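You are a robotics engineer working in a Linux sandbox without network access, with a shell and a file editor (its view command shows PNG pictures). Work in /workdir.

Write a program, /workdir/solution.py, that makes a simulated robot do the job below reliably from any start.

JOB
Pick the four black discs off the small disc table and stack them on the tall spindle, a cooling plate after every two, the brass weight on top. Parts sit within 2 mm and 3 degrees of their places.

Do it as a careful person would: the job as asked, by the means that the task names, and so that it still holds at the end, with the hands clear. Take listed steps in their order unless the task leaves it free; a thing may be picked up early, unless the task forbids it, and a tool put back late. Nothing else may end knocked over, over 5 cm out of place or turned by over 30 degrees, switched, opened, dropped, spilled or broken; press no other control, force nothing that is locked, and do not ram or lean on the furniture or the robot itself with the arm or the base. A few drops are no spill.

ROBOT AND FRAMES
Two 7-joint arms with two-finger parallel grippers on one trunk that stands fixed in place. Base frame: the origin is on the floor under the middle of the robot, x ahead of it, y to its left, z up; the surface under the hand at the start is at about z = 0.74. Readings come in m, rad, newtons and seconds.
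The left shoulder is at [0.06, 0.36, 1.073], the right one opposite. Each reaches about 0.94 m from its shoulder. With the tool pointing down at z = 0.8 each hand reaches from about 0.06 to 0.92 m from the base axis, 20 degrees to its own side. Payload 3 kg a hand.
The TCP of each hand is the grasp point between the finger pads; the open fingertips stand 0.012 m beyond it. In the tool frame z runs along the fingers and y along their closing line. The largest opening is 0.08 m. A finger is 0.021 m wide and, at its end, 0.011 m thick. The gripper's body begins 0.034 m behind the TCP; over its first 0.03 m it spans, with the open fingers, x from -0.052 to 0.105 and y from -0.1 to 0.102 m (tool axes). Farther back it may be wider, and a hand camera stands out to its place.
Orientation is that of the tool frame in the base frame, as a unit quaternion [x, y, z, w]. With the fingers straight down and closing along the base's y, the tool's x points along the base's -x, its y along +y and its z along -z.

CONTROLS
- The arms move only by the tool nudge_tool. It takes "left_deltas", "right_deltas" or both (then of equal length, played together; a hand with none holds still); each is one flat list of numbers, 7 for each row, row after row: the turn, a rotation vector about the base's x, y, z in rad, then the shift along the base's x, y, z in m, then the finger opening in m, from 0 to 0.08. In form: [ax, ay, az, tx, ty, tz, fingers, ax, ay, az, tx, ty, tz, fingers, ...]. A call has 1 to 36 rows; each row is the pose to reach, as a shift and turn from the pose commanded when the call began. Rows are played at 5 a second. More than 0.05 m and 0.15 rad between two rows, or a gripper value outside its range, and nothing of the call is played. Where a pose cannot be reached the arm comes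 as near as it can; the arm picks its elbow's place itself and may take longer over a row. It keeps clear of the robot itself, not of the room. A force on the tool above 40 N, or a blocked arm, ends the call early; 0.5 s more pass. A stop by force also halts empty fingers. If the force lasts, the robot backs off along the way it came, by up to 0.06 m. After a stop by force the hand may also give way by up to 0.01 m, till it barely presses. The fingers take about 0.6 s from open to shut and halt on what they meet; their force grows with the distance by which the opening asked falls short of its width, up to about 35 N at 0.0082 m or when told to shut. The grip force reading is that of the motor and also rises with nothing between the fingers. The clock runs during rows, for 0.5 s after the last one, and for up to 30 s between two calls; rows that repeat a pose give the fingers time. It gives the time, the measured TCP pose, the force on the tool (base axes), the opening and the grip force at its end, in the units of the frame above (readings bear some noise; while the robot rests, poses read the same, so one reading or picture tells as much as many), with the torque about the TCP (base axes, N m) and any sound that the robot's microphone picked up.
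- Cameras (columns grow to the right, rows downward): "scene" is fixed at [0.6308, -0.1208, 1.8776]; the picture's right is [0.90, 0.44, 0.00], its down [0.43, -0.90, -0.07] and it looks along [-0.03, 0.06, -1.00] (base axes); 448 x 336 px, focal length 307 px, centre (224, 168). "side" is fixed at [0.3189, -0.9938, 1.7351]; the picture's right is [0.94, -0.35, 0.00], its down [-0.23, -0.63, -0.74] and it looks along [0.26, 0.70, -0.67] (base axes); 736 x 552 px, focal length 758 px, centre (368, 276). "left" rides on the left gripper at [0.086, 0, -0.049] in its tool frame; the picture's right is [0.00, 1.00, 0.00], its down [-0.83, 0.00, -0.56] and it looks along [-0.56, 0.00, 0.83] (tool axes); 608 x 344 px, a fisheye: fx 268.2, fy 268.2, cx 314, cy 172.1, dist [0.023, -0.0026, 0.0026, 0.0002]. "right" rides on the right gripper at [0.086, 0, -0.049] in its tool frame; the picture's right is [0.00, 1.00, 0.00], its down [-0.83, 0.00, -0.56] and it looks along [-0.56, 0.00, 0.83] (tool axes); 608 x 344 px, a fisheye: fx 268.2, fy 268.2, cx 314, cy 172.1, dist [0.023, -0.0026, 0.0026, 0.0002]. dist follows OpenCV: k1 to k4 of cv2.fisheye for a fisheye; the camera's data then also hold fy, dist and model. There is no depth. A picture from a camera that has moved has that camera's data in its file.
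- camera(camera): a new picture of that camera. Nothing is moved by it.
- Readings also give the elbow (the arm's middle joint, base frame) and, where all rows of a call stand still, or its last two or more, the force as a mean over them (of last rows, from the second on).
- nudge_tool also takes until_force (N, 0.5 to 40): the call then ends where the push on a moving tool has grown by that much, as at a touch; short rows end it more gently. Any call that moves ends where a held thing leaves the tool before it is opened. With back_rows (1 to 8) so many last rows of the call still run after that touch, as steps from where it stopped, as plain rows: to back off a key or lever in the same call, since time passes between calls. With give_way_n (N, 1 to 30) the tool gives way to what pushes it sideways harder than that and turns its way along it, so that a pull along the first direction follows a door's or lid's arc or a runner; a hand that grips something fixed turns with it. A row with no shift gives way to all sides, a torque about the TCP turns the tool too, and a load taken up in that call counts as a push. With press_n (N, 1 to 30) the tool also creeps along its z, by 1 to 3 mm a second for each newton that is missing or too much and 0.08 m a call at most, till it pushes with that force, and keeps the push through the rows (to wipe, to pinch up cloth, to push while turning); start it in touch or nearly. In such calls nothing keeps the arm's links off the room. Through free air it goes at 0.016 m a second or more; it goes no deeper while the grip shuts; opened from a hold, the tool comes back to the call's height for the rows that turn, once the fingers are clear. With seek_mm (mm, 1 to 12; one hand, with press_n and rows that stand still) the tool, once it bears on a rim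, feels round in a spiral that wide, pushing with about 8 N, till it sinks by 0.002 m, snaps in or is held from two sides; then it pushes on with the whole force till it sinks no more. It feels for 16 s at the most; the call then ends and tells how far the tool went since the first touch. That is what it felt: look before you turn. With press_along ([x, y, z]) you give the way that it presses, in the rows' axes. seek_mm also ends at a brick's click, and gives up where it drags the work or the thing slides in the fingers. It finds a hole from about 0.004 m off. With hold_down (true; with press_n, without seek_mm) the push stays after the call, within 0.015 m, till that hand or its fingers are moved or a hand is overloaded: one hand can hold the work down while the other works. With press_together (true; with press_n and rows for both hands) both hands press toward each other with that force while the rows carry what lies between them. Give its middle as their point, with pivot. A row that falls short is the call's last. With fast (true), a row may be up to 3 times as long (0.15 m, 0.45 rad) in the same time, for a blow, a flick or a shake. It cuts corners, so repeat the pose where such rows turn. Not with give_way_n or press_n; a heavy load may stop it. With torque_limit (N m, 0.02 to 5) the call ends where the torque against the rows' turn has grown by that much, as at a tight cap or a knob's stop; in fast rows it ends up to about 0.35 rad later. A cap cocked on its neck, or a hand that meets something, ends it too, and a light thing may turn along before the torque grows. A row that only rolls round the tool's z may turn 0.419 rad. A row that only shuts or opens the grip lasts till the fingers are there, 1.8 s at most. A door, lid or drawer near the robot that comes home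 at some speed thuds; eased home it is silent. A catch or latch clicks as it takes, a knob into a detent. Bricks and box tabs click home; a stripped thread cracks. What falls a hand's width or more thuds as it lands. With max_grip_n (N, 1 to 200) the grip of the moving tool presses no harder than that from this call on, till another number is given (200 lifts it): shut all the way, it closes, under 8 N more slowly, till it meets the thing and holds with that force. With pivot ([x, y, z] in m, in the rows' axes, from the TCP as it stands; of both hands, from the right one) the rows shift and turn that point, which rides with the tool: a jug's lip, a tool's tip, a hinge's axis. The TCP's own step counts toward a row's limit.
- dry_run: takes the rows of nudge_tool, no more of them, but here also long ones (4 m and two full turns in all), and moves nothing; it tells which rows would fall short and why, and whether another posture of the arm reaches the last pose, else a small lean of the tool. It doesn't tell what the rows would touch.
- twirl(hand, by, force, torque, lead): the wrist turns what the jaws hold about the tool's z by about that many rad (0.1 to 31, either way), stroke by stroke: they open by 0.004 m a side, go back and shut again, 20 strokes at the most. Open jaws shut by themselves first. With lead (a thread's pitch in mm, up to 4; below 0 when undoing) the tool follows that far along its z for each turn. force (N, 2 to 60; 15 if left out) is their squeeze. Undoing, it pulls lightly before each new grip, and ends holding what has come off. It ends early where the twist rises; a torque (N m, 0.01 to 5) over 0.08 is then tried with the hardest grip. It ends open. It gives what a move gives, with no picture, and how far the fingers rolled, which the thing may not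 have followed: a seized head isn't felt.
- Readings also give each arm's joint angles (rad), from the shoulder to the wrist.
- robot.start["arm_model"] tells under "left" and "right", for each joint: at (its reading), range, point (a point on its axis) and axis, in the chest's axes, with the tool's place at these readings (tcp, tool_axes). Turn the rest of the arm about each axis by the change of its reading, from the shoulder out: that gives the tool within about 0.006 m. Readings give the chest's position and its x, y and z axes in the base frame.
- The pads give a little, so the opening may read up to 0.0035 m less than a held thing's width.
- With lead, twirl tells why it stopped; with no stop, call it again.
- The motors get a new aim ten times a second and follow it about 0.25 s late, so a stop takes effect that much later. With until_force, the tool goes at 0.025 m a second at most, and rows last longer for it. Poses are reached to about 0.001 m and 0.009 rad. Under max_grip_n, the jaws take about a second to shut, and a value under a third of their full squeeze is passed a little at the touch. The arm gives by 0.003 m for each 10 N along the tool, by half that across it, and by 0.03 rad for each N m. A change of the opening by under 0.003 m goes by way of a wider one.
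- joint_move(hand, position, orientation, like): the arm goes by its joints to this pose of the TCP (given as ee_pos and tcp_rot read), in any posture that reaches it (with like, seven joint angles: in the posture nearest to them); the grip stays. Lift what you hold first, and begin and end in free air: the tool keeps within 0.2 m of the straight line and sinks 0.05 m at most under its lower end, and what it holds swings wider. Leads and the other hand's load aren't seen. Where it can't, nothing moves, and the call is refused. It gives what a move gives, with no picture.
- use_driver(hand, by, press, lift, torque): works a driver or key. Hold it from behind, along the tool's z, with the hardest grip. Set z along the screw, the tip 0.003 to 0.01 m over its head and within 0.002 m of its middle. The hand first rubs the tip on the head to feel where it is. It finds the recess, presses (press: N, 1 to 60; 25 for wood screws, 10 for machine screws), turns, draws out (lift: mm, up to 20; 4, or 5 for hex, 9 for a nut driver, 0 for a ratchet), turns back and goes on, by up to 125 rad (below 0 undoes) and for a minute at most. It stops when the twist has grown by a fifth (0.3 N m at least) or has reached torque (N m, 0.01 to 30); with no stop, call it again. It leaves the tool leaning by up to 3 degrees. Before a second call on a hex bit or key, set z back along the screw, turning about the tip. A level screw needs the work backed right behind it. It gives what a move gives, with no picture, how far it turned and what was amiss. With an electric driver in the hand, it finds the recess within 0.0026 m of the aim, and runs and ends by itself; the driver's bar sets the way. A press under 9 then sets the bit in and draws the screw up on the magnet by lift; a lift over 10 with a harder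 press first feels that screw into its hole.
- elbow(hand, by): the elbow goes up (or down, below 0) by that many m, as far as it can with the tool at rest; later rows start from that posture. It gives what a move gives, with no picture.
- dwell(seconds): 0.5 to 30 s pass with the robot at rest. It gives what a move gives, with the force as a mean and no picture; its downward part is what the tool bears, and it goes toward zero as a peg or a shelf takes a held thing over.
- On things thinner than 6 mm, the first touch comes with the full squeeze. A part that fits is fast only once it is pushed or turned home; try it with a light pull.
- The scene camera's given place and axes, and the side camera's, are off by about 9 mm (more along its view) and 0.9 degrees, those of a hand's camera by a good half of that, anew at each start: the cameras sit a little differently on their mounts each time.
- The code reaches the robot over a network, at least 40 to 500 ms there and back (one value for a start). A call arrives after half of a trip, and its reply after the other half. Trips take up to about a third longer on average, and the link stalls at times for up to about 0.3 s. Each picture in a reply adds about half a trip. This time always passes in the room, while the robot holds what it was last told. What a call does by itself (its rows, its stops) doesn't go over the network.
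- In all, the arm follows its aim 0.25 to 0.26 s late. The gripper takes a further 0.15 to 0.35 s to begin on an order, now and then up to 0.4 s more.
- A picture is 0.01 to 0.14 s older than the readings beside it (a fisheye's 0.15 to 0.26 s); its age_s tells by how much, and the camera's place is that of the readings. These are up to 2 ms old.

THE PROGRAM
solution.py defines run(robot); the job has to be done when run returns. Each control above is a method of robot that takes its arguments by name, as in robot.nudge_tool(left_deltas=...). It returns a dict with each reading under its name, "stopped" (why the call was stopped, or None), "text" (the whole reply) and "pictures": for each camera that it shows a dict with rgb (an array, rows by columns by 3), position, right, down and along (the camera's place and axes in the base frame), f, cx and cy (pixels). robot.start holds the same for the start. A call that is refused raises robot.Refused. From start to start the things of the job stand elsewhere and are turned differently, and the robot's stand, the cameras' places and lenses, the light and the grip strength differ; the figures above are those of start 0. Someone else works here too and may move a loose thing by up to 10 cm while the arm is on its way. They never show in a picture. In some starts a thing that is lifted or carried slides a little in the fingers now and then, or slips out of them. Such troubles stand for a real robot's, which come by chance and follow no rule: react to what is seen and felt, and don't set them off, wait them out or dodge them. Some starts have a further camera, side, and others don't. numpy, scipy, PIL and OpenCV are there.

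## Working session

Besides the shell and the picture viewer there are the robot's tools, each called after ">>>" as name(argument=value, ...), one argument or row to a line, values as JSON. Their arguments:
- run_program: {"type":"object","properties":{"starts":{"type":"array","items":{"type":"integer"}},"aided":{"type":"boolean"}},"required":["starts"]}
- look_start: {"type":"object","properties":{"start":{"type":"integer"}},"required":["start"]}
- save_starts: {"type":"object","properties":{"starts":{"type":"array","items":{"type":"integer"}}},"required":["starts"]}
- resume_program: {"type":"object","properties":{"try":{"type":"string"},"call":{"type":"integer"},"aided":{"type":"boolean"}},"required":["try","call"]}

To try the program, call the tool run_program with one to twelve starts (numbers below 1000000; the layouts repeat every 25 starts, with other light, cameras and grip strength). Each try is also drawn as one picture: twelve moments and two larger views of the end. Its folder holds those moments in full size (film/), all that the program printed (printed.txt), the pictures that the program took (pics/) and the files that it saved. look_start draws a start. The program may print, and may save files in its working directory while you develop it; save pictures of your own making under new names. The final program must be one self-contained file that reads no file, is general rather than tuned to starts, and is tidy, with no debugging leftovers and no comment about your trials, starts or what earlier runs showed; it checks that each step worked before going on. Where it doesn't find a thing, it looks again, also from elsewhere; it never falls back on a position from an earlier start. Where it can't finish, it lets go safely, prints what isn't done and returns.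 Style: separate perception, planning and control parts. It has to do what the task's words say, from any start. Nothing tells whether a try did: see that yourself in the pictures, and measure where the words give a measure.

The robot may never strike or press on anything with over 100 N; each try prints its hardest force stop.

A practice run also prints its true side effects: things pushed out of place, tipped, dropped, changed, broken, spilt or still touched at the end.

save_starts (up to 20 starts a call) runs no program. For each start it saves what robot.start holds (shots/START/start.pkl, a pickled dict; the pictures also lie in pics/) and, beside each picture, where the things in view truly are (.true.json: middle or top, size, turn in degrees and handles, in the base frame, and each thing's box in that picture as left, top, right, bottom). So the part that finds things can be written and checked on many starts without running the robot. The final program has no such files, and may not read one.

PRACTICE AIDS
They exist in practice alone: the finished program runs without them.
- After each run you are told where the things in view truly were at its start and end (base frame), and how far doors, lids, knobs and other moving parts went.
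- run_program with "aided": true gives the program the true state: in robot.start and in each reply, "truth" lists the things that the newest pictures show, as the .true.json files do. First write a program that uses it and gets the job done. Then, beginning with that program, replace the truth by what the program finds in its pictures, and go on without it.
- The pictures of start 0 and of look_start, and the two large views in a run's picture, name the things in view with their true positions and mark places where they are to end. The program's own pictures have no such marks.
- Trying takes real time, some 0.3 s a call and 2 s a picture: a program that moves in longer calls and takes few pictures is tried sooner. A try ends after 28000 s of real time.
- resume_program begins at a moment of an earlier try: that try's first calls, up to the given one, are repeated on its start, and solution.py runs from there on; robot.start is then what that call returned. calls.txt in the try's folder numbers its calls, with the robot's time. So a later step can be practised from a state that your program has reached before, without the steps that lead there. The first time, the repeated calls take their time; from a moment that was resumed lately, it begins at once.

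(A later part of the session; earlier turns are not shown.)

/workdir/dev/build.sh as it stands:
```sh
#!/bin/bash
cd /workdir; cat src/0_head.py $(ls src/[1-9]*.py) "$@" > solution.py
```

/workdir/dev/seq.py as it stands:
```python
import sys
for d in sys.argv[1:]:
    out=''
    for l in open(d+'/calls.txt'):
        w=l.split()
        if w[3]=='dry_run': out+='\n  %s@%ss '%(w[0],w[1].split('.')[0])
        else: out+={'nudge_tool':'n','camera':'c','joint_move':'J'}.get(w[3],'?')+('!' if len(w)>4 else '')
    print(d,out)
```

View /workdir/runs/056_start125/film.png

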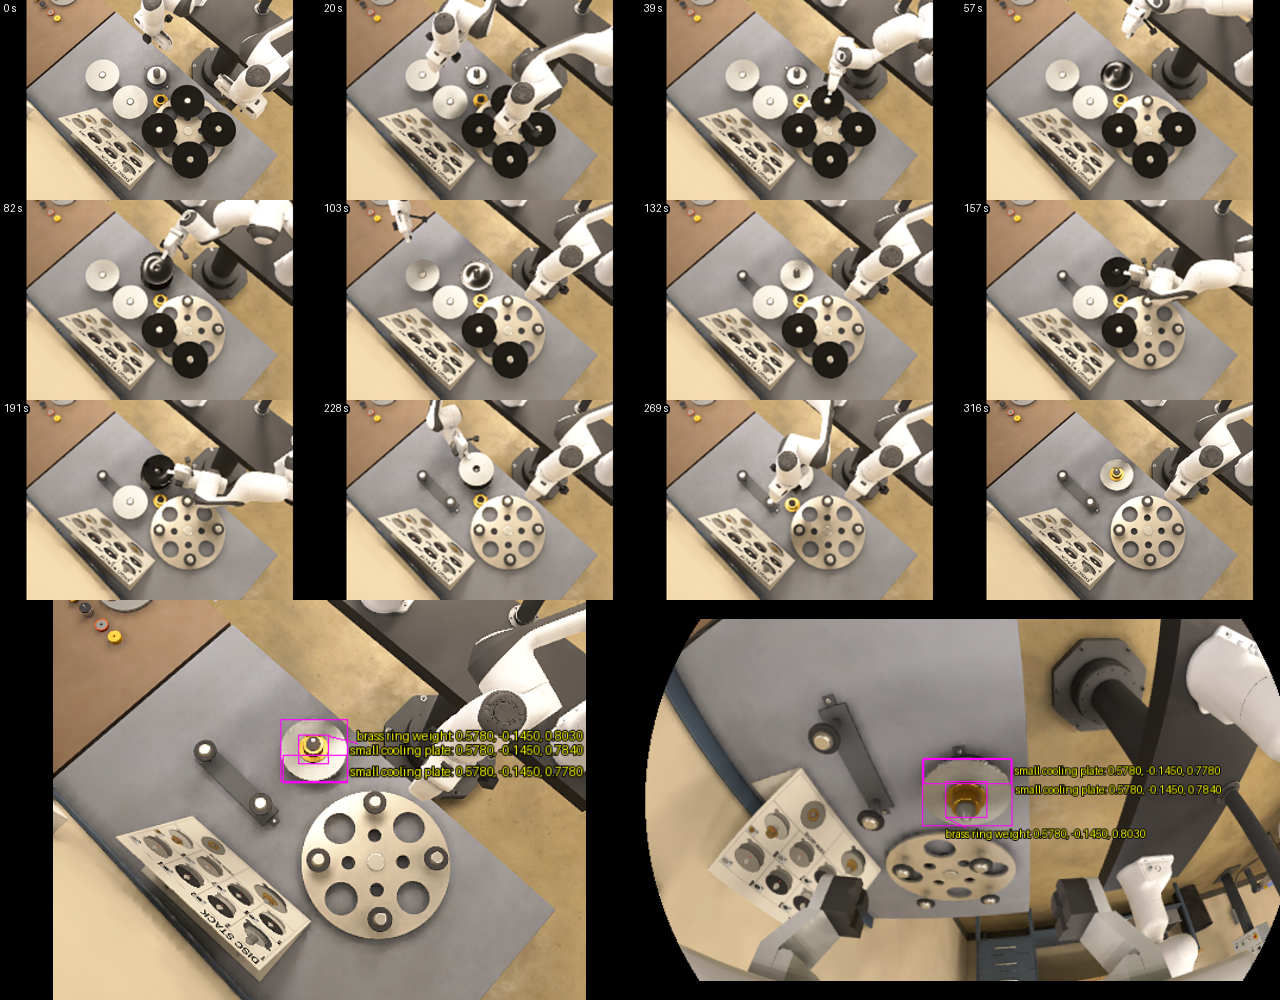

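```bash
cd /workdir && sed -n 122,152p runs/056_start125/calls.txt | cut -c1-260; ls runs/056_start125/pics | tail -22; sed -n 1040,1430p solution.py
```

```text
122 242.1 s camera
123 245.8 s joint_move
124 246.1 s dry_run
125 247.6 s nudge_tool
126 247.8 s camera
127 253.4 s nudge_tool
128 255.2 s nudge_tool
129 258.3 s nudge_tool
130 260.5 s nudge_tool
131 262.1 s nudge_tool
132 269.0 s nudge_tool
133 271.3 s joint_move
134 271.5 s camera
135 271.9 s camera
136 278.0 s joint_move
137 278.2 s dry_run
138 279.8 s nudge_tool
139 280.0 s camera
140 285.6 s nudge_tool
141 287.6 s nudge_tool
142 289.4 s nudge_tool
143 291.5 s nudge_tool
144 291.7 s camera
145 294.3 s nudge_tool
146 298.6 s nudge_tool
147 299.6 s nudge_tool
148 300.8 s nudge_tool
149 310.0 s nudge_tool
150 315.2 s joint_move
151 315.4 s camera
152 315.8 s camera
141_left.json
141_left.png
144_left.json
144_left.png
150_left.json
150_left.png
151_right.json
151_right.png
155_right.json
155_right.png
165_left.json
165_left.png
166_right.json
166_right.png
170_right.json
170_right.png
176_right.json
176_right.png
184_left.json
184_left.png
185_right.json
185_right.png
        return {f"{hand}_deltas": [
            float(value) for pose in poses
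            for value in (*rotation_between(start.axes, pose.axes), *(pose.position - start.position),
                          np.clip(pose.opening, 0, MAX_OPENING))]}

    def move(self, hand, poses, step=0.04, turn=0.12, **limits):
        """Go through the poses in straight lines; False if the hand is stopped or falls short."""
        path = subdivide([self.aim[hand], *poses], step, turn)
        for first in range(0, len(path), 24):
            rows = path[first:first + 24]
            self.reading = self.robot.nudge_tool(**self._deltas(hand, rows), **limits)
            if self.reading["stopped"] or "out of reach" in self.reading["text"]:
                self._resume_from(hand, rows)
                return False
            self.aim[hand] = rows[-1]
        return True

    def _resume_from(self, hand, rows):
        """After a touch the robot holds the nearest pose of its path, after other stops the one reached."""
        reached = self.pose(hand)
        nearest = min(subdivide([self.aim[hand], *rows], 0.0003, 0.005), key=lambda pose: (
            np.linalg.norm(pose.position - reached.position)
            + 0.05 * np.linalg.norm(rotation_between(pose.axes, reached.axes))))
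        on_path = "row's line" in (self.reading["stopped"] or "")
        self.aim[hand] = nearest if on_path else reached._replace(opening=nearest.opening)

    def adopt_pose(self, hand):
        """Take the measured pose as the aim of a hand that rests freely, or has given way."""
        self.aim[hand] = self.pose(hand)._replace(opening=self.aim[hand].opening)

    def set_fingers(self, hand, opening):
        return self.move(hand, [self.aim[hand]._replace(opening=opening)])

    def slide_down(self, hand, z, step):
        """Lower a held ring to a height, giving way sideways so that the spindle centres it."""
        self.move(hand, [at_height(self.aim[hand], z)], step=step, give_way_n=2)
        self.adopt_pose(hand)

    def touch_down(self, hand, pose):
        """Bring the fingers along their own axis to a pose, and creep on until they touch or are a little past it."""
        short, past = (shifted(pose, length * pose.axes[:, 2])._replace(opening=self.aim[hand].opening)
                       for length in (-0.008, 0.004))
        if self.move(hand, [short], until_force=4):
            self.move(hand, [past], step=0.001, until_force=3)

    def can_follow(self, hand, poses):
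        """Whether the robot expects to reach all these poses from where it stands."""
        return not self.robot.dry_run(**self._deltas(hand, poses)).get(f"{hand} hand would fall short")

    def swing(self, hand, pose, posture):
        """Go by the joints to a pose in free air; False if the robot finds no way."""
        try:
            self.reading = self.robot.joint_move(
                hand=hand, position=pose.position.tolist(), like=posture.tolist(),
                orientation=Rotation.from_matrix(pose.axes).as_quat().tolist())
        except self.robot.Refused:
            return False
        arrived = not self.reading["stopped"] and is_near(self.pose(hand), pose, 0.012, 0.1)
        self.aim[hand] = (pose if arrived else self.pose(hand))._replace(opening=self.aim[hand].opening)
        return arrived

    def travel(self, hand, pose):
        """Raise an empty hand clear of everything, then take it to a pose in which it points down."""
        if self.aim[hand].position[2] < SWING_HEIGHT - 0.01:
            self.move(hand, [at_height(self.aim[hand], SWING_HEIGHT)], until_force=15)
        if self.aim[hand].opening < 0.02:
            self.set_fingers(hand, 0.024)
        posture = self.arms[hand].upright_posture(pose)
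        for _ in range(2):
            if is_near(self.aim[hand], pose, 0.005, 0.03):
                return
            if posture is None or not self.swing(hand, pose, posture):
                self.move(hand, [pose])

    def picture(self, camera):
        self.reading = {**self.reading, **self.robot.camera(camera=camera)}
        return self.reading["pictures"][camera]


# A closed hand, the width of its load, and the poses that would put the load back and take the hand away.
Hold = namedtuple("Hold", "hand width lowering leaving")


class Job:
    """Carries out the steps of the job, and checks each before the next."""
    ATTEMPTS, THREADING_ATTEMPTS = 8, 4

    def __init__(self, robot):
        self.rig = Rig(robot)
        self.mounts = dict.fromkeys(HANDS, FIXED)
        self.world = None
        self.hold = None
        self.tried = []

    def do(self):
        self.survey()
        for kind in ORDER:
            self.stack(kind)
        self.add_weight()

    def give_up(self):
        if self.hold:
            self.put_back()
        if self.world:
            self.take_posts()

    def left_to_do(self):
        stacked = len(self.world.stacked) if self.world else 0
        return ", ".join([kind.name for kind in ORDER[stacked:]] + ["brass weight"])

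    # Looking

    def look(self, hand):
        return View(hand, self.rig.picture(hand), self.mounts[hand])

    def look_from(self, hand, poses):
        views = []
        for pose in poses:
            self.rig.travel(hand, pose)
            views.append(self.look(hand))
        return views

    def look_around(self, middle):
        return [view for hand in HANDS for view in self.look_from(hand, survey_poses(hand, middle))]

    def take_posts(self):
        for hand in sorted(HANDS, key=lambda hand: self.rig.aim[hand].position[2]):
            self.rig.travel(hand, post(hand, self.world.spindle))

    def look_from_posts(self):
        self.take_posts()
        return [self.look(hand) for hand in HANDS]

    def search(self, find, views):
        """Apply a finder to the views and, while it gives None, to views from elsewhere."""
        found = find(views)
        for middle in SURVEY_MIDDLES[:2]:
            if found is None:
                found = find(self.look_around(middle))
        self.take_posts()
        return found

    def survey(self):
        for middle in SURVEY_MIDDLES:
            views = self.look_around(middle)
            layout = find_layout(views)
            if layout:
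                self.world, self.mounts = layout
                self.locate_weight(views)
                return
        raise Failure("the discs, the plates and the spindle were not all found")

    def locate_weight(self, views):
        self.world.weight = self.search(lambda seen: find_weight(seen, self.world), views)
        if self.world.weight is None:
            raise Failure("the brass weight was not found")

    def locate_part(self, part, views, last_place):
        """Find a part on its peg, else fallen near its last place, else near any peg."""
        found = find_waiting_part(views, part)
        for xy in (last_place[:2], *sorted(self.world.pegs, key=lambda peg: math.dist(peg, last_place[:2]))):
            if found is None:
                hand = nearest_first(self.rig.arms, xy)[0]
                found = find_fallen_part(self.look_from(hand, inspection_poses(hand, xy)), self.world, part, xy)
                self.take_posts()
        if found is None:
            raise Failure(f"a {part.kind.name} has left its peg and was not found")
        part.foot, part.normal = found.foot, found.normal

    def check_around(self, part, views):
        """Find anew the weight, and the parts that this one lies or lay against."""
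        for other in self.world.waiting:
            if other is not part and math.dist(other.foot[:2], part.foot[:2]) < 2.2 * part.kind.radius:
                self.locate_part(other, views, other.foot)
        self.locate_weight(views)

    def review(self, part, last_place):
        """Find out where a part that has left the hand has come to rest."""
        views = self.look_from_posts()
        self.locate_part(part, views, last_place)
        self.check_around(part, views)

    # Handling

    def approach(self, plans):
        """Swing to the start of the first plan that the robot can follow to its end; None if there is none."""
        for plan in itertools.islice(untried_first(plans, self.tried), 12):
            self.tried.append(plan)
            if (self.rig.swing(plan.hand, plan.path[0], plan.posture)
                    and self.rig.can_follow(plan.hand, plan.path[1:])):
                return plan
            self.take_posts()
        return None

    def grip(self, hold):
        self.rig.set_fingers(hold.hand, 0)
        self.hold = hold

    def is_holding(self):
        return self.rig.pose(self.hold.hand).opening > max(self.hold.width - 0.004, 0.0004)

    def carry(self, poses, **pace):
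        """Move the held thing, going on after a stop for as long as it is between the fingers."""
        hand, poses = self.hold.hand, [pose._replace(opening=0) for pose in poses]
        for _ in range(3):
            start = self.rig.aim[hand]
            if self.rig.move(hand, poses, **pace):
                return True
            if not self.is_holding():
                break
            poses = still_ahead(start, poses, self.rig.aim[hand])
        return False

    def release(self, opening):
        self.rig.set_fingers(self.hold.hand, opening)
        self.hold = None

    def put_back(self):
        """Open the hand; if it still holds its load, that first goes back to where it was taken."""
        rig, (hand, _, lowering, leaving) = self.rig, self.hold
        if not self.is_holding():
            return self.release(leaving[0].opening)
        high, *low = (pose._replace(opening=0) for pose in lowering)
        rig.move(hand, [at_height(rig.aim[hand], high.position[2]), high], step=0.03)
        rig.move(hand, low, until_force=6)
        self.release(leaving[0].opening)
        rig.move(hand, leaving, until_force=12)

    # Discs and plates

    def stack(self, kind):
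        for _ in range(self.ATTEMPTS):
            transfer = self.approach(plan_transfers(self.world, kind, self.rig.arms))
            if transfer is None:
                self.return_to_peg(kind)
                continue
            if self.pick(transfer) and self.thread(transfer):
                self.set_down(transfer)
                self.seat(transfer.part)
                return
            if self.hold:
                self.put_back()
            pose = self.rig.pose(transfer.hand)
            self.review(transfer.part, pose.position + kind.radius * pose.axes[:, 2])
        raise Failure(f"a {kind.name} could not be put on the spindle")

    def pick(self, transfer):
        rig, hand = self.rig, transfer.hand
        above, beside, around = transfer.source.reaching()
        free, raised = transfer.source.lifting()
        if not (rig.move(hand, [at_height(above, BENCH + 0.13)]) and rig.move(hand, [beside, around], until_force=8)):
            rig.move(hand, [at_height(beside, rig.aim[hand].position[2]), above], until_force=15)
            return False
        self.grip(Hold(hand, transfer.part.kind.thickness, [raised, free, around], [around, beside]))
        return self.carry([free, raised], step=0.016, turn=0.11)

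    def thread(self, transfer):
        """Bring the held part's hole over the spindle's tip; False if it has left the hand or will not go on."""
        rig, hand, kind = self.rig, transfer.hand, transfer.part.kind
        above, over, _ = transfer.target.threading()
        if not self.carry([above, over], step=0.03):
            return False
        for _ in range(self.THREADING_ATTEMPTS):
            rig.adopt_pose(hand)
            middle = self.watch_held_part(hand, kind)
            if middle is None:
                break
            _, over, on = transfer.target.threading(rig.aim[hand].axes.T @ (middle - rig.aim[hand].position))
            rig.move(hand, [over])
            touched = not rig.move(hand, [on], until_force=6)
            middle = find_held_part(self.look(OTHER[hand]), kind, rig.pose(hand))
            if middle is not None and is_on_shaft(self.world, middle):
                if touched:
                    rig.slide_down(hand, on.position[2], step=0.0015)
                return True
            rig.move(hand, [over], step=0.012)
        return False

    def watch_held_part(self, hand, kind):
        """The held part's middle as the other hand sees it, from its post or else from beside that."""
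        for swerve in (0, 30):
            view, = self.look_from(OTHER[hand], [post(OTHER[hand], self.world.spindle, swerve)])
            middle = find_held_part(view, kind, self.rig.pose(hand))
            if middle is not None:
                break
        return middle

    def set_down(self, transfer):
        rig, hand = self.rig, transfer.hand
        self.release(0.012)
        rig.move(hand, transfer.target.lowering(), step=0.008, turn=0.1, until_force=12)
        clear, raised = transfer.target.leaving()
        rig.move(hand, [at_height(clear, max(clear.position[2], rig.aim[hand].position[2])), raised])

    def seat(self, part):
        """Make sure that a threaded part lies flat on the stack, and count it as stacked."""
        self.world.waiting.remove(part)
        for _ in range(self.THREADING_ATTEMPTS):
            views = self.look_from_posts()
            found = self.search(lambda seen: find_threaded_part(seen, self.world, part), views)
            if found is None:
                raise Failure(f"a {part.kind.name} was not found on the spindle")
            if is_seated(self.world, found):
                self.world.stacked.append(part.kind)
                return self.check_around(part, views)
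            self.level(found)
        raise Failure(f"a {part.kind.name} does not lie flat on the spindle")

    def level(self, part):
        """Ease down the high side of a part that has caught askew on the shaft."""
        route = self.approach(plan_levellings(self.world, part, self.rig.arms))
        if route and self.rig.move(route.hand, route.path[1:2]):
            self.rig.move(route.hand, route.path[2:], step=0.003, until_force=15)

    def return_to_peg(self, kind):
        """Lift a fallen part by its hole and its rim, and let it down over its peg."""
        route = self.approach(plan_returns(self.world, self.rig.arms))
        if route is None:
            raise Failure(f"no arm has a free way to bring a {kind.name} to the spindle")
        rig, hand, part = self.rig, route.hand, route.part
        _, above, around, free, raised, over, placed = route.path
        rig.move(hand, [at_height(above, BENCH + 0.13)])
        if rig.move(hand, [above], until_force=6):
            rig.touch_down(hand, around)
            self.grip(Hold(hand, part.kind.radius - HOLE_RADIUS, [raised, free, around], [above]))
            if self.is_holding() and self.carry([free, raised, over], step=0.012, turn=0.08):
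                rig.touch_down(hand, placed)
            self.release(MAX_OPENING)
        self.review(part, rig.pose(hand).position)

    # The weight

    def add_weight(self):
        for _ in range(self.ATTEMPTS):
            pick = self.approach(plan_weight_picks(self.world, self.rig.arms))
            if pick is None:
                raise Failure("no arm has a free way to bring the brass weight to the spindle")
            if self.take_weight(pick) and self.thread_weight(pick):
                self.release(pick.reaching[0].opening)
            elif self.hold:
                self.put_back()
            self.locate_weight(self.look_from_posts())
            if is_on_shaft(self.world, self.world.weight) and math.isclose(self.world.weight[2], self.world.stack_top):
                return
        raise Failure("the brass weight could not be put on the spindle")

    def take_weight(self, pick):
        rig, hand = self.rig, pick.hand
        if not rig.move(hand, pick.reaching[1:2]):
            return False
        foot = refind_weight(self.look(hand), self.world.weight)
        if foot is None:
            return False
        above, around, eased, aside, raised = (
            shifted(pose, foot - self.world.weight) for pose in pick.reaching[1:] + pick.lifting)
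        if not rig.move(hand, [above, around], until_force=6):
            return False
        self.grip(Hold(hand, 2 * COLLAR_RADIUS, [raised, aside, eased, around], [around]))
        if abs(rig.pose(hand).opening - self.hold.width) > 0.004:
            self.release(around.opening)
            return False
        rig.move(hand, [eased, aside], until_force=15)
        return self.carry([raised], step=0.02) and self.is_holding()

    def thread_weight(self, pick):
        """Lower the held weight down the shaft; False if it has left the hand or will not go on."""
        rig, hand, axes = self.rig, pick.hand, pick.reaching[0].axes
        for _ in range(self.THREADING_ATTEMPTS):
            rig.adopt_pose(hand)
            foot = find_held_weight(self.look(hand), rig.pose(hand))
            offset = WEIGHT_GRIP_HEIGHT * UP if foot is None else rig.pose(hand).position - foot
            over, low = weight_threading(self.world, axes, offset)
            if not (self.carry([over], step=0.03) and self.is_holding()):
                break
            rig.slide_down(hand, low.position[2] + 0.008, step=0.004)
            rig.move(hand, [at_height(rig.aim[hand], low.position[2])], until_force=5)
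            if rig.pose(hand).position[2] < low.position[2] + 0.018:
                return True
            rig.move(hand, [at_height(rig.aim[hand], over.position[2])], step=0.01)
        return False


def run(robot):
    job = Job(robot)
    try:
        job.do()
    except (Failure, robot.Refused) as reason:
        print(f"Stopped: {reason}. Not stacked: {job.left_to_do()}.")
        job.give_up()
    else:
        print("Done: four discs, two cooling plates and the brass weight are on the spindle.")
```

```bash
cd /workdir && python3 - <<'E'
from PIL import Image
names=['155_right','165_left','166_right','170_right','176_right','185_right']
ims=[Image.open(f'runs/056_start125/pics/{n}.png').convert('RGB') for n in names]
w,h=ims[0].size
o=Image.new('RGB',(2*w,3*h))
for i,im in enumerate(ims): o.paste(im,((i%2)*w,(i//2)*h))
o.save('tmp/w125.png')
E
ls runs/056_start125/film
```

```text
00_0s.png
01_20s.png
02_39s.png
03_57s.png
04_82s.png
05_103s.png
06_132s.png
07_157s.png
08_191s.png
09_228s.png
10_269s.png
11_316s.png
```

View /workdir/tmp/w125.png

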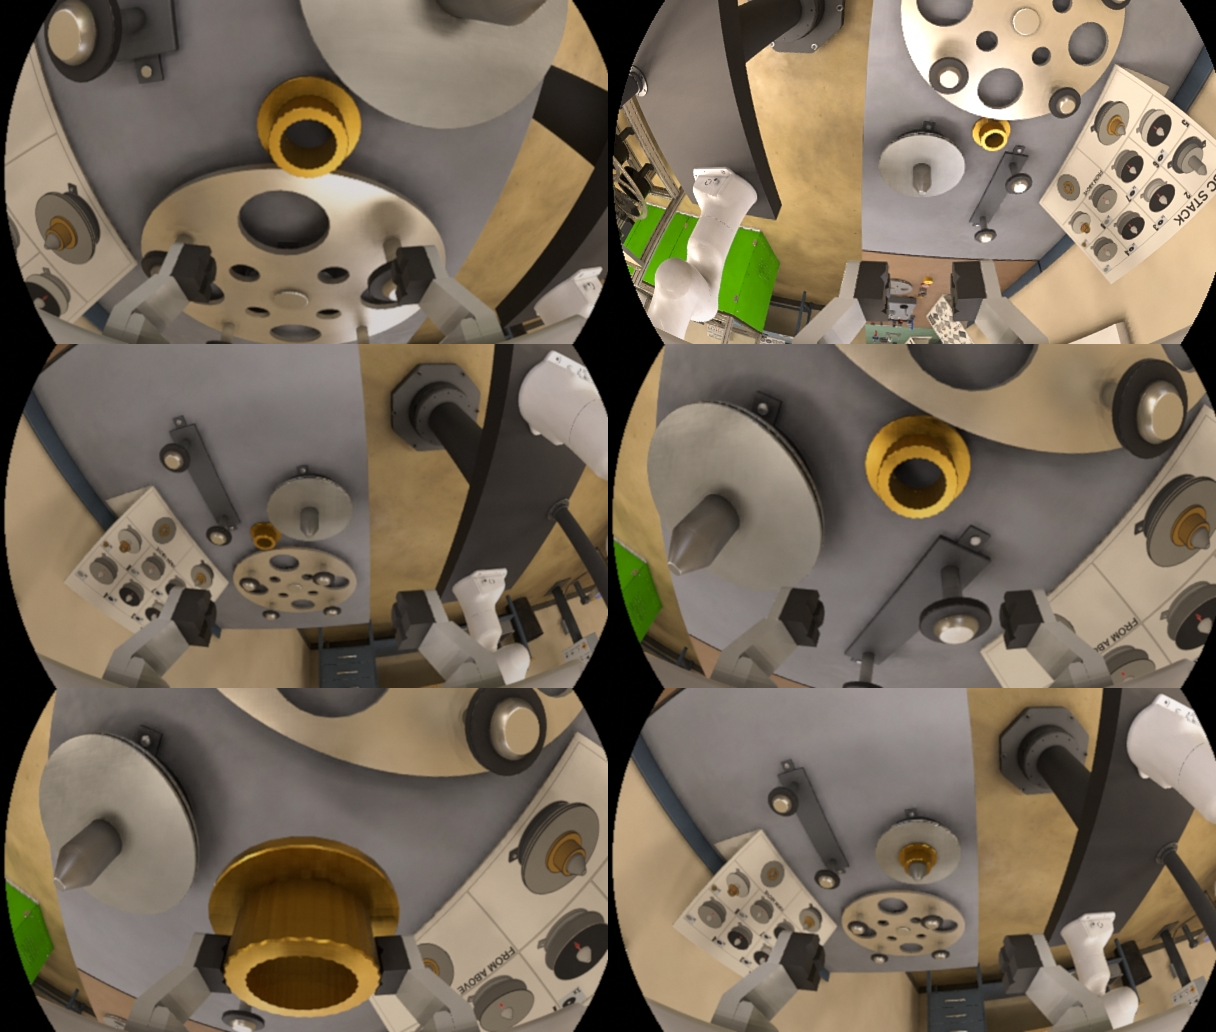

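```bash
cd /workdir && cat dev/harness.py | head -120; cat dev/spy_run.py; python3 dev/seq.py runs/053_start120; grep -n "def plan_weight_picks" -A48 solution.py
```

```text
# ======== development harness ========
import builtins, time as _time, pickle as _pickle, traceback as _tb
np.set_printoptions(precision=4, suppress=True, linewidth=220)
_LOG = open('log.txt', 'w')
def log(*a): builtins.print(*a, file=_LOG, flush=True)
def _f(v, k=3): return '(' + ' '.join(('%.' + str(k) + 'f') % x for x in v) + ')'
class Spy:
    def __init__(s, robot):
        s._r = robot; s.start = robot.start; s.Refused = robot.Refused; s.n = 0; s.truth = robot.start.get('truth'); s.last = robot.start; s.w = None
    def near(s, p, word=''):
        ts = [t for t in s.truth or [] if word in t['name']]
        return min(ts, key=lambda t: np.linalg.norm(np.array(t['centre'])[:len(p)] - p)) if ts else None
    def __getattr__(s, name):
        def call(**kw):
            s.n += 1
            try: r = getattr(s._r, name)(**kw)
            except s._r.Refused as e:
                log(s.n, name, 'REFUSED', str(e)[:300]); raise
            if r.get('truth'): s.truth = r['truth']
            if 'left_ee_pos' in r: s.last = r
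            h = kw.get('hand') or ('left' if 'left_deltas' in kw else 'right')
            if name == 'camera': log(s.n, 'cam', kw['camera'])
            elif name == 'dry_run':
                bad = {k: v for k, v in r.items() if 'short' in k}
                log(s.n, 'dry', h, str(bad)[:300])
            else:
                p = np.array(r[h + '_ee_pos']); R = Rotation.from_quat(r[h + '_tcp_rot']).as_matrix()
                line = '%d %s%s t%.0f %s p%.0f F%s o%.1f g%.0f' % (s.n, h[0], name[0], r['time'], _f(p), -np.degrees(np.arcsin(np.clip(R[2, 2], -1, 1))), _f(r[h + '_contact_force'], 0), 1e3 * r[h + '_opening'], r[h + '_finger_force'])
                t = s.near(p + 0.06 * R[:, 2])
                if t and np.linalg.norm(np.array(t['centre']) - p) < 0.15:
                    line += ' |%s %s t%s in%s' % (t['name'][:5], _f(t['centre']), t['tilt'], _f(1e3 * R.T @ (np.array(t['centre']) - p), 0))
                if r.get('stopped'): line += ' STOP ' + r['stopped'][:110]
                for l in r['text'].split('\n'):
                    if not l.startswith(('stops so', 'stopped', 'time', 'left_', 'right_', 'chest', 'taken', 'left joints', 'right joints')) and l.strip(): line += ' >>' + l[:200]
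                log(line)
            t = s.near(np.zeros(2), 'brass')
            if t:
                w = np.array(t['centre'])
                if s.w is not None and np.linalg.norm(w - s.w) > 0.01 and abs(w[2] - 0.757) < 0.002 and abs(s.w[2] - 0.757) < 0.002: log('   WEIGHT MOVED', s.w, w)
                s.w = w
            return r
        return call
def true_world(spy):
    T = spy.truth
    D = sorted([np.array(t['centre'][:2]) for t in T if t['name'] == 'black disc'], key=tuple); P = sorted([np.array(t['centre'][:2]) for t in T if 'plate' in t['name']], key=tuple)
    W = [np.array(t['centre'][:2]) for t in T if 'brass' in t['name']]
    parts = [Part(DISC, d) for d in D] + [Part(PLATE, p) for p in P]
    for p, n in zip(parts, 'BADCFE'): p.n = n
    return World(D[0] + (-.0005, -.222), np.mean(D, 0), D + P, parts, W[0] if W else None)

_run = run
def run(robot):
    spy = Spy(robot)
    import functools
    def traced(name, fn):
        @functools.wraps(fn)
        def inner(*a, **k):
            t0 = _time.process_time(); r = fn(*a, **k)
            if name == 'find_fallen_part':
                FALLS.append(([dict(v.__dict__, image=v.image.astype(np.float16)) for v in a[0]], dict(spindle=a[1].spindle, table=a[1].table, pegs=a[1].pegs, weight=a[1].weight, stacked=[k.name for k in a[1].stacked], waiting=[(q.kind.name, q.foot, q.peg, q is a[2]) for q in a[1].waiting]), a[3], spy.truth))
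                _pickle.dump(FALLS, open('falls.pkl', 'wb'))
            log('   *', name, (None if r is None else 'ok' if name == 'find_layout' else (r.foot, r.normal) if isinstance(r, Part) else r), '%.1fs' % (_time.process_time() - t0)); return r
        return inner
    g = globals()
    for name in [n for n in g if n.startswith(('find_', 'refind_', 'lies_'))]: g[name] = traced(name, g[name])
    _clearest = best_fit
    def bf(views, guesses, least):
        b = _clearest(views, guesses, 0)
        t = [copy.copy(v) for v in views]; adjust(t, [copy.copy(b)], FINE[-2:]); log('     fit', b.foot, 'support %.2f/%.2f' % (clearest(t, b), least))
        return _clearest(views, guesses, least)
    if VERBOSE: g['best_fit'] = bf
    _approach = Job.approach
    def approach(self, plans):
        p = _approach(self, plans)
        if p is None: log('   no plan'); return p
        what = p.part.kind.name if hasattr(p, 'source') else 'brass weight' if hasattr(p, 'reaching') else 'return'
        log('---', what, p.hand, *([p.part.foot, p.source.side, tuple(p.source.bite), round(p.source.heading), round(p.target.heading)] if hasattr(p, 'source') else [p.path[2].position, p.path[2].axes[:, 2], p.path[2].axes[:, 0]])); return p
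    Job.approach = approach
    try: _run(spy)
    except Exception: log(_tb.format_exc()); builtins.print('CRASH', _tb.format_exc()[-600:])
VERBOSE = True
FALLS = []
runs/053_start120 JcJcJcJcJcJcJcJcJJJ
  20@33s nnnnncnncnnnJccJ
  37@67s nnnnncnncnnnJccJ
  54@101s nnnnncnncnnnJccJ
  71@133s nnnnnncnncnnnnJccJ
  90@173s nnnnncnncnnnnJccJ
  108@208s nnnnncnncnnnJccJ
  125@243s ncnnnnnnJccJ
  138@271s ncnnnncnnnnnJcc
1009:def plan_weight_picks(world, arms):
1010-    """Yield ways to take the weight by its collar: from straight above first, and by the nearer arm."""
1011-    ways = ways_out(world)
1012-    for pitch in (90, 70, 110):
1013-        grips = collar_grips(world, pitch, ways)
1014-        for hand, (reaching, lifting) in itertools.product(nearest_first(arms, world.weight[:2]), grips):
1015-            posture = arms[hand].upright_posture(reaching[0])
1016-            path = reaching + lifting + weight_threading(world, reaching[0].axes)
1017-            if posture is not None and kinematics_margin(arms[hand], path, posture, obstacles(world, "weight")):
1018-                yield WeightPick(hand, posture, path, reaching, lifting)
1019-
1020-
1021-# ----------------------------------------------------------------------------
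1022-# Control
1023-# ----------------------------------------------------------------------------
1024-
1025-class Rig:
1026-    """The robot's controls, with the pose that each hand was last told to take."""
1027-
1028-    def __init__(self, robot):
1029-        self.robot, self.reading = robot, robot.start
1030-        self.arms = {hand: Kinematics(robot.start, hand) for hand in HANDS}
1031-        self.aim = {hand: self.pose(hand) for hand in HANDS}
1032-
1033-    def pose(self, hand):
1034-        return Pose(np.array(self.reading[f"{hand}_ee_pos"]),
1035-                    Rotation.from_quat(self.reading[f"{hand}_tcp_rot"]).as_matrix(),
1036-                    min(self.reading[f"{hand}_opening"], MAX_OPENING))
1037-
1038-    def _deltas(self, hand, poses):
1039-        start = self.aim[hand]
1040-        return {f"{hand}_deltas": [
1041-            float(value) for pose in poses
1042-            for value in (*rotation_between(start.axes, pose.axes), *(pose.position - start.position),
1043-                          np.clip(pose.opening, 0, MAX_OPENING))]}
1044-
1045-    def move(self, hand, poses, step=0.04, turn=0.12, **limits):
1046-        """Go through the poses in straight lines; False if the hand is stopped or falls short."""
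1047-        path = subdivide([self.aim[hand], *poses], step, turn)
1048-        for first in range(0, len(path), 24):
1049-            rows = path[first:first + 24]
1050-            self.reading = self.robot.nudge_tool(**self._deltas(hand, rows), **limits)
1051-            if self.reading["stopped"] or "out of reach" in self.reading["text"]:
1052-                self._resume_from(hand, rows)
1053-                return False
1054-            self.aim[hand] = rows[-1]
1055-        return True
1056-
1057-    def _resume_from(self, hand, rows):
```

```bash
cd /workdir && dev/build.sh dev/harness.py dev/spy_run.py && wc -l solution.py
```

```text
1513 solution.py
```

>>> run_program(
  starts=[125,120],
  aided=true,
)

```text
start 125: the program ran to its end; ended at 290 s after 138 calls; force stops 0; side effects: none; picture: runs/057_start125/film.png
truly, at the start (base frame, m): black disc middle [0.579, 0.283, 0.813], turned -90.0 degrees; black disc middle [0.579, 0.076, 0.813], turned -90.0 degrees; small cooling plate middle [0.786, -0.13, 0.813], turned -90.0 degrees; black disc middle [0.786, 0.283, 0.813], turned -90.0 degrees; black disc middle [0.786, 0.076, 0.813], turned -90.0 degrees; small cooling plate middle [0.786, -0.34, 0.813], turned -90.0 degrees; brass ring weight middle [0.66, -0.036, 0.757], turned -172.0 degrees
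truly, at the end (base frame, m): black disc middle [0.578, -0.145, 0.776], turned -109.0 degrees; black disc middle [0.578, -0.145, 0.775], turned -109.0 degrees; small cooling plate middle [0.578, -0.145, 0.784], turned -77.0 degrees; black disc middle [0.578, -0.145, 0.781], turned -86.0 degrees; black disc middle [0.578, -0.145, 0.782], turned -86.0 degrees; small cooling plate middle [0.578, -0.145, 0.778], turned -64.0 degrees; brass ring weight middle [0.578, -0.145, 0.803], turned -169.0 degrees
Done: four discs, two cooling plates and the brass weight are on the spindle.

start 120: the program ran to its end; ended at 283 s after 137 calls; force stops 0; side effects: none; picture: runs/057_start120/film.png
truly, at the start (base frame, m): black disc middle [0.529, 0.384, 0.813], turned -90.0 degrees; black disc middle [0.529, 0.177, 0.813], turned -90.0 degrees; small cooling plate middle [0.736, -0.03, 0.813], turned -90.0 degrees; black disc middle [0.736, 0.384, 0.813], turned -90.0 degrees; black disc middle [0.736, 0.177, 0.813], turned -90.0 degrees; small cooling plate middle [0.736, -0.24, 0.813], turned -90.0 degrees; brass ring weight middle [0.503, -0.235, 0.757], turned 106.0 degrees
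truly, at the end (base frame, m): black disc middle [0.528, -0.045, 0.776], turned -90.0 degrees; black disc middle [0.528, -0.045, 0.775], turned -114.0 degrees; small cooling plate middle [0.528, -0.045, 0.784], turned -90.0 degrees; black disc middle [0.528, -0.045, 0.781], turned -90.0 degrees; black disc middle [0.528, -0.045, 0.782], turned -115.0 degrees; small cooling plate middle [0.528, -0.045, 0.778], turned -100.0 degrees; brass ring weight middle [0.528, -0.045, 0.803], turned 101.0 degrees
Done: four discs, two cooling plates and the brass weight are on the spindle.
```

```bash
cd /workdir && dev/build.sh && cmp solution.py tmp/clean_v4.py && for s in 125 120; do sed -n '/--- brass/,$p' runs/057_start$s/log.txt | cut -c1-200; done
```

```text
--- brass weight right [ 0.6618 -0.0374  0.768 ] [ 0.  0. -1.] [-0. -1. -0.]
124 rn t254 (0.664 -0.038 0.880) p90 F(-0 -0 0) o71.8 g0 |brass (0.660 -0.036 0.757) t0 in(-2 3 123)
125 cam right
     fit [ 0.661  -0.0368  0.7403] support 0.84/0.50
   * refind_weight [ 0.6609 -0.0364  0.74  ] 0.1s
126 rn t259 (0.661 -0.036 0.769) p90 F(0 1 1) o71.8 g0 |brass (0.660 -0.036 0.757) t0 in(-0 1 12)
127 rn t261 (0.661 -0.036 0.769) p90 F(2 1 0) o53.5 g22 |brass (0.661 -0.036 0.757) t0 in(-0 -0 12)
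128 rn t264 (0.708 -0.053 0.770) p90 F(-0 1 -5) o53.5 g22 |brass (0.707 -0.053 0.758) t0 in(-0 1 12)
   WEIGHT MOVED [ 0.661 -0.036  0.757] [ 0.707 -0.053  0.758]
129 rn t266 (0.709 -0.054 0.899) p90 F(-1 -0 -4) o53.5 g22 |brass (0.708 -0.052 0.885) t0 in(-2 0 14)
130 cam right
     fit [ 0.7087 -0.0542  0.8703] support 0.86/0.50
   * find_held_weight [ 0.7087 -0.0542  0.8703] 0.8s
131 rn t270 (0.578 -0.145 0.895) p90 F(1 0 -4) o53.5 g23 |brass (0.577 -0.143 0.883) t0 in(-2 1 12)
132 rn t275 (0.578 -0.145 0.823) p90 F(2 -2 -3) o53.0 g21 |black (0.578 -0.145 0.775) t0 in(0 1 48)
133 rn t276 (0.579 -0.146 0.818) p90 F(2 -4 -4) o53.0 g21 |black (0.578 -0.145 0.775) t0 in(-1 1 43)
134 rn t278 (0.578 -0.144 0.817) p90 F(-2 0 -0) o72.0 g0 |black (0.578 -0.145 0.775) t0 in(1 -0 42)
135 rn t287 (0.577 -0.145 1.030) p90 F(1 -1 -1) o72.0 g0
136 rj t289 (0.526 -0.437 1.146) p79 F(-1 0 0) o72.0 g0
137 cam left
138 cam right
     fit [ 0.5823 -0.1418  0.7406] support 0.44/0.70
     fit [ 0.5773 -0.1462  0.7874] support 0.71/0.70
   * find_weight [ 0.5777 -0.1428  0.7868] 1.3s
--- brass weight right [ 0.5017 -0.2348  0.768 ] [ 0.  0. -1.] [-1.  0. -0.]
123 rn t248 (0.501 -0.236 0.880) p90 F(0 0 -1) o71.8 g0 |brass (0.503 -0.235 0.757) t0 in(-2 1 123)
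124 cam right
     fit [ 0.5034 -0.2336  0.7404] support 0.85/0.50
   * refind_weight [ 0.5036 -0.2336  0.74  ] 0.1s
125 rn t254 (0.503 -0.234 0.768) p90 F(0 0 0) o71.8 g0 |brass (0.503 -0.235 0.757) t0 in(0 -1 11)
126 rn t256 (0.503 -0.234 0.767) p90 F(0 -0 -0) o53.5 g40 |brass (0.503 -0.234 0.757) t0 in(-0 0 10)
127 rn t257 (0.504 -0.235 0.769) p90 F(0 -0 -4) o53.5 g40 |brass (0.503 -0.234 0.758) t0 in(1 1 11)
128 rn t259 (0.503 -0.234 0.898) p90 F(0 0 -5) o53.5 g40 |brass (0.502 -0.234 0.886) t0 in(1 0 12)
129 cam right
     fit [ 0.4989 -0.232   0.8711] support 0.84/0.50
   * find_held_weight [ 0.499  -0.232   0.8713] 0.6s
130 rn t262 (0.533 -0.046 0.895) p90 F(-0 0 -5) o53.5 g40 |brass (0.531 -0.046 0.885) t0 in(2 -0 10)
131 rn t266 (0.528 -0.044 0.826) p90 F(0 2 -2) o53.0 g38 |black (0.528 -0.045 0.775) t0 in(1 -1 51)
132 rn t268 (0.529 -0.045 0.817) p89 F(1 4 -6) o52.8 g38 |black (0.528 -0.045 0.775) t0 in(1 -0 42) STOP stopped in row 1 (right hand): the force on the tool changed by as much as was asked; the comma
133 rn t270 (0.529 -0.045 0.817) p89 F(0 1 -1) o71.8 g0 |black (0.528 -0.045 0.775) t0 in(1 -0 42)
134 rn t279 (0.528 -0.046 1.029) p90 F(0 0 -0) o71.8 g0
135 rj t283 (0.476 -0.335 1.148) p79 F(-0 -0 -1) o71.8 g0
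136 cam left
137 cam right
     fit [ 0.5375 -0.0444  0.74  ] support 0.41/0.70
     fit [ 0.527  -0.0442  0.7868] support 0.76/0.70
   * find_weight [ 0.527  -0.0444  0.7868] 1.3s
```

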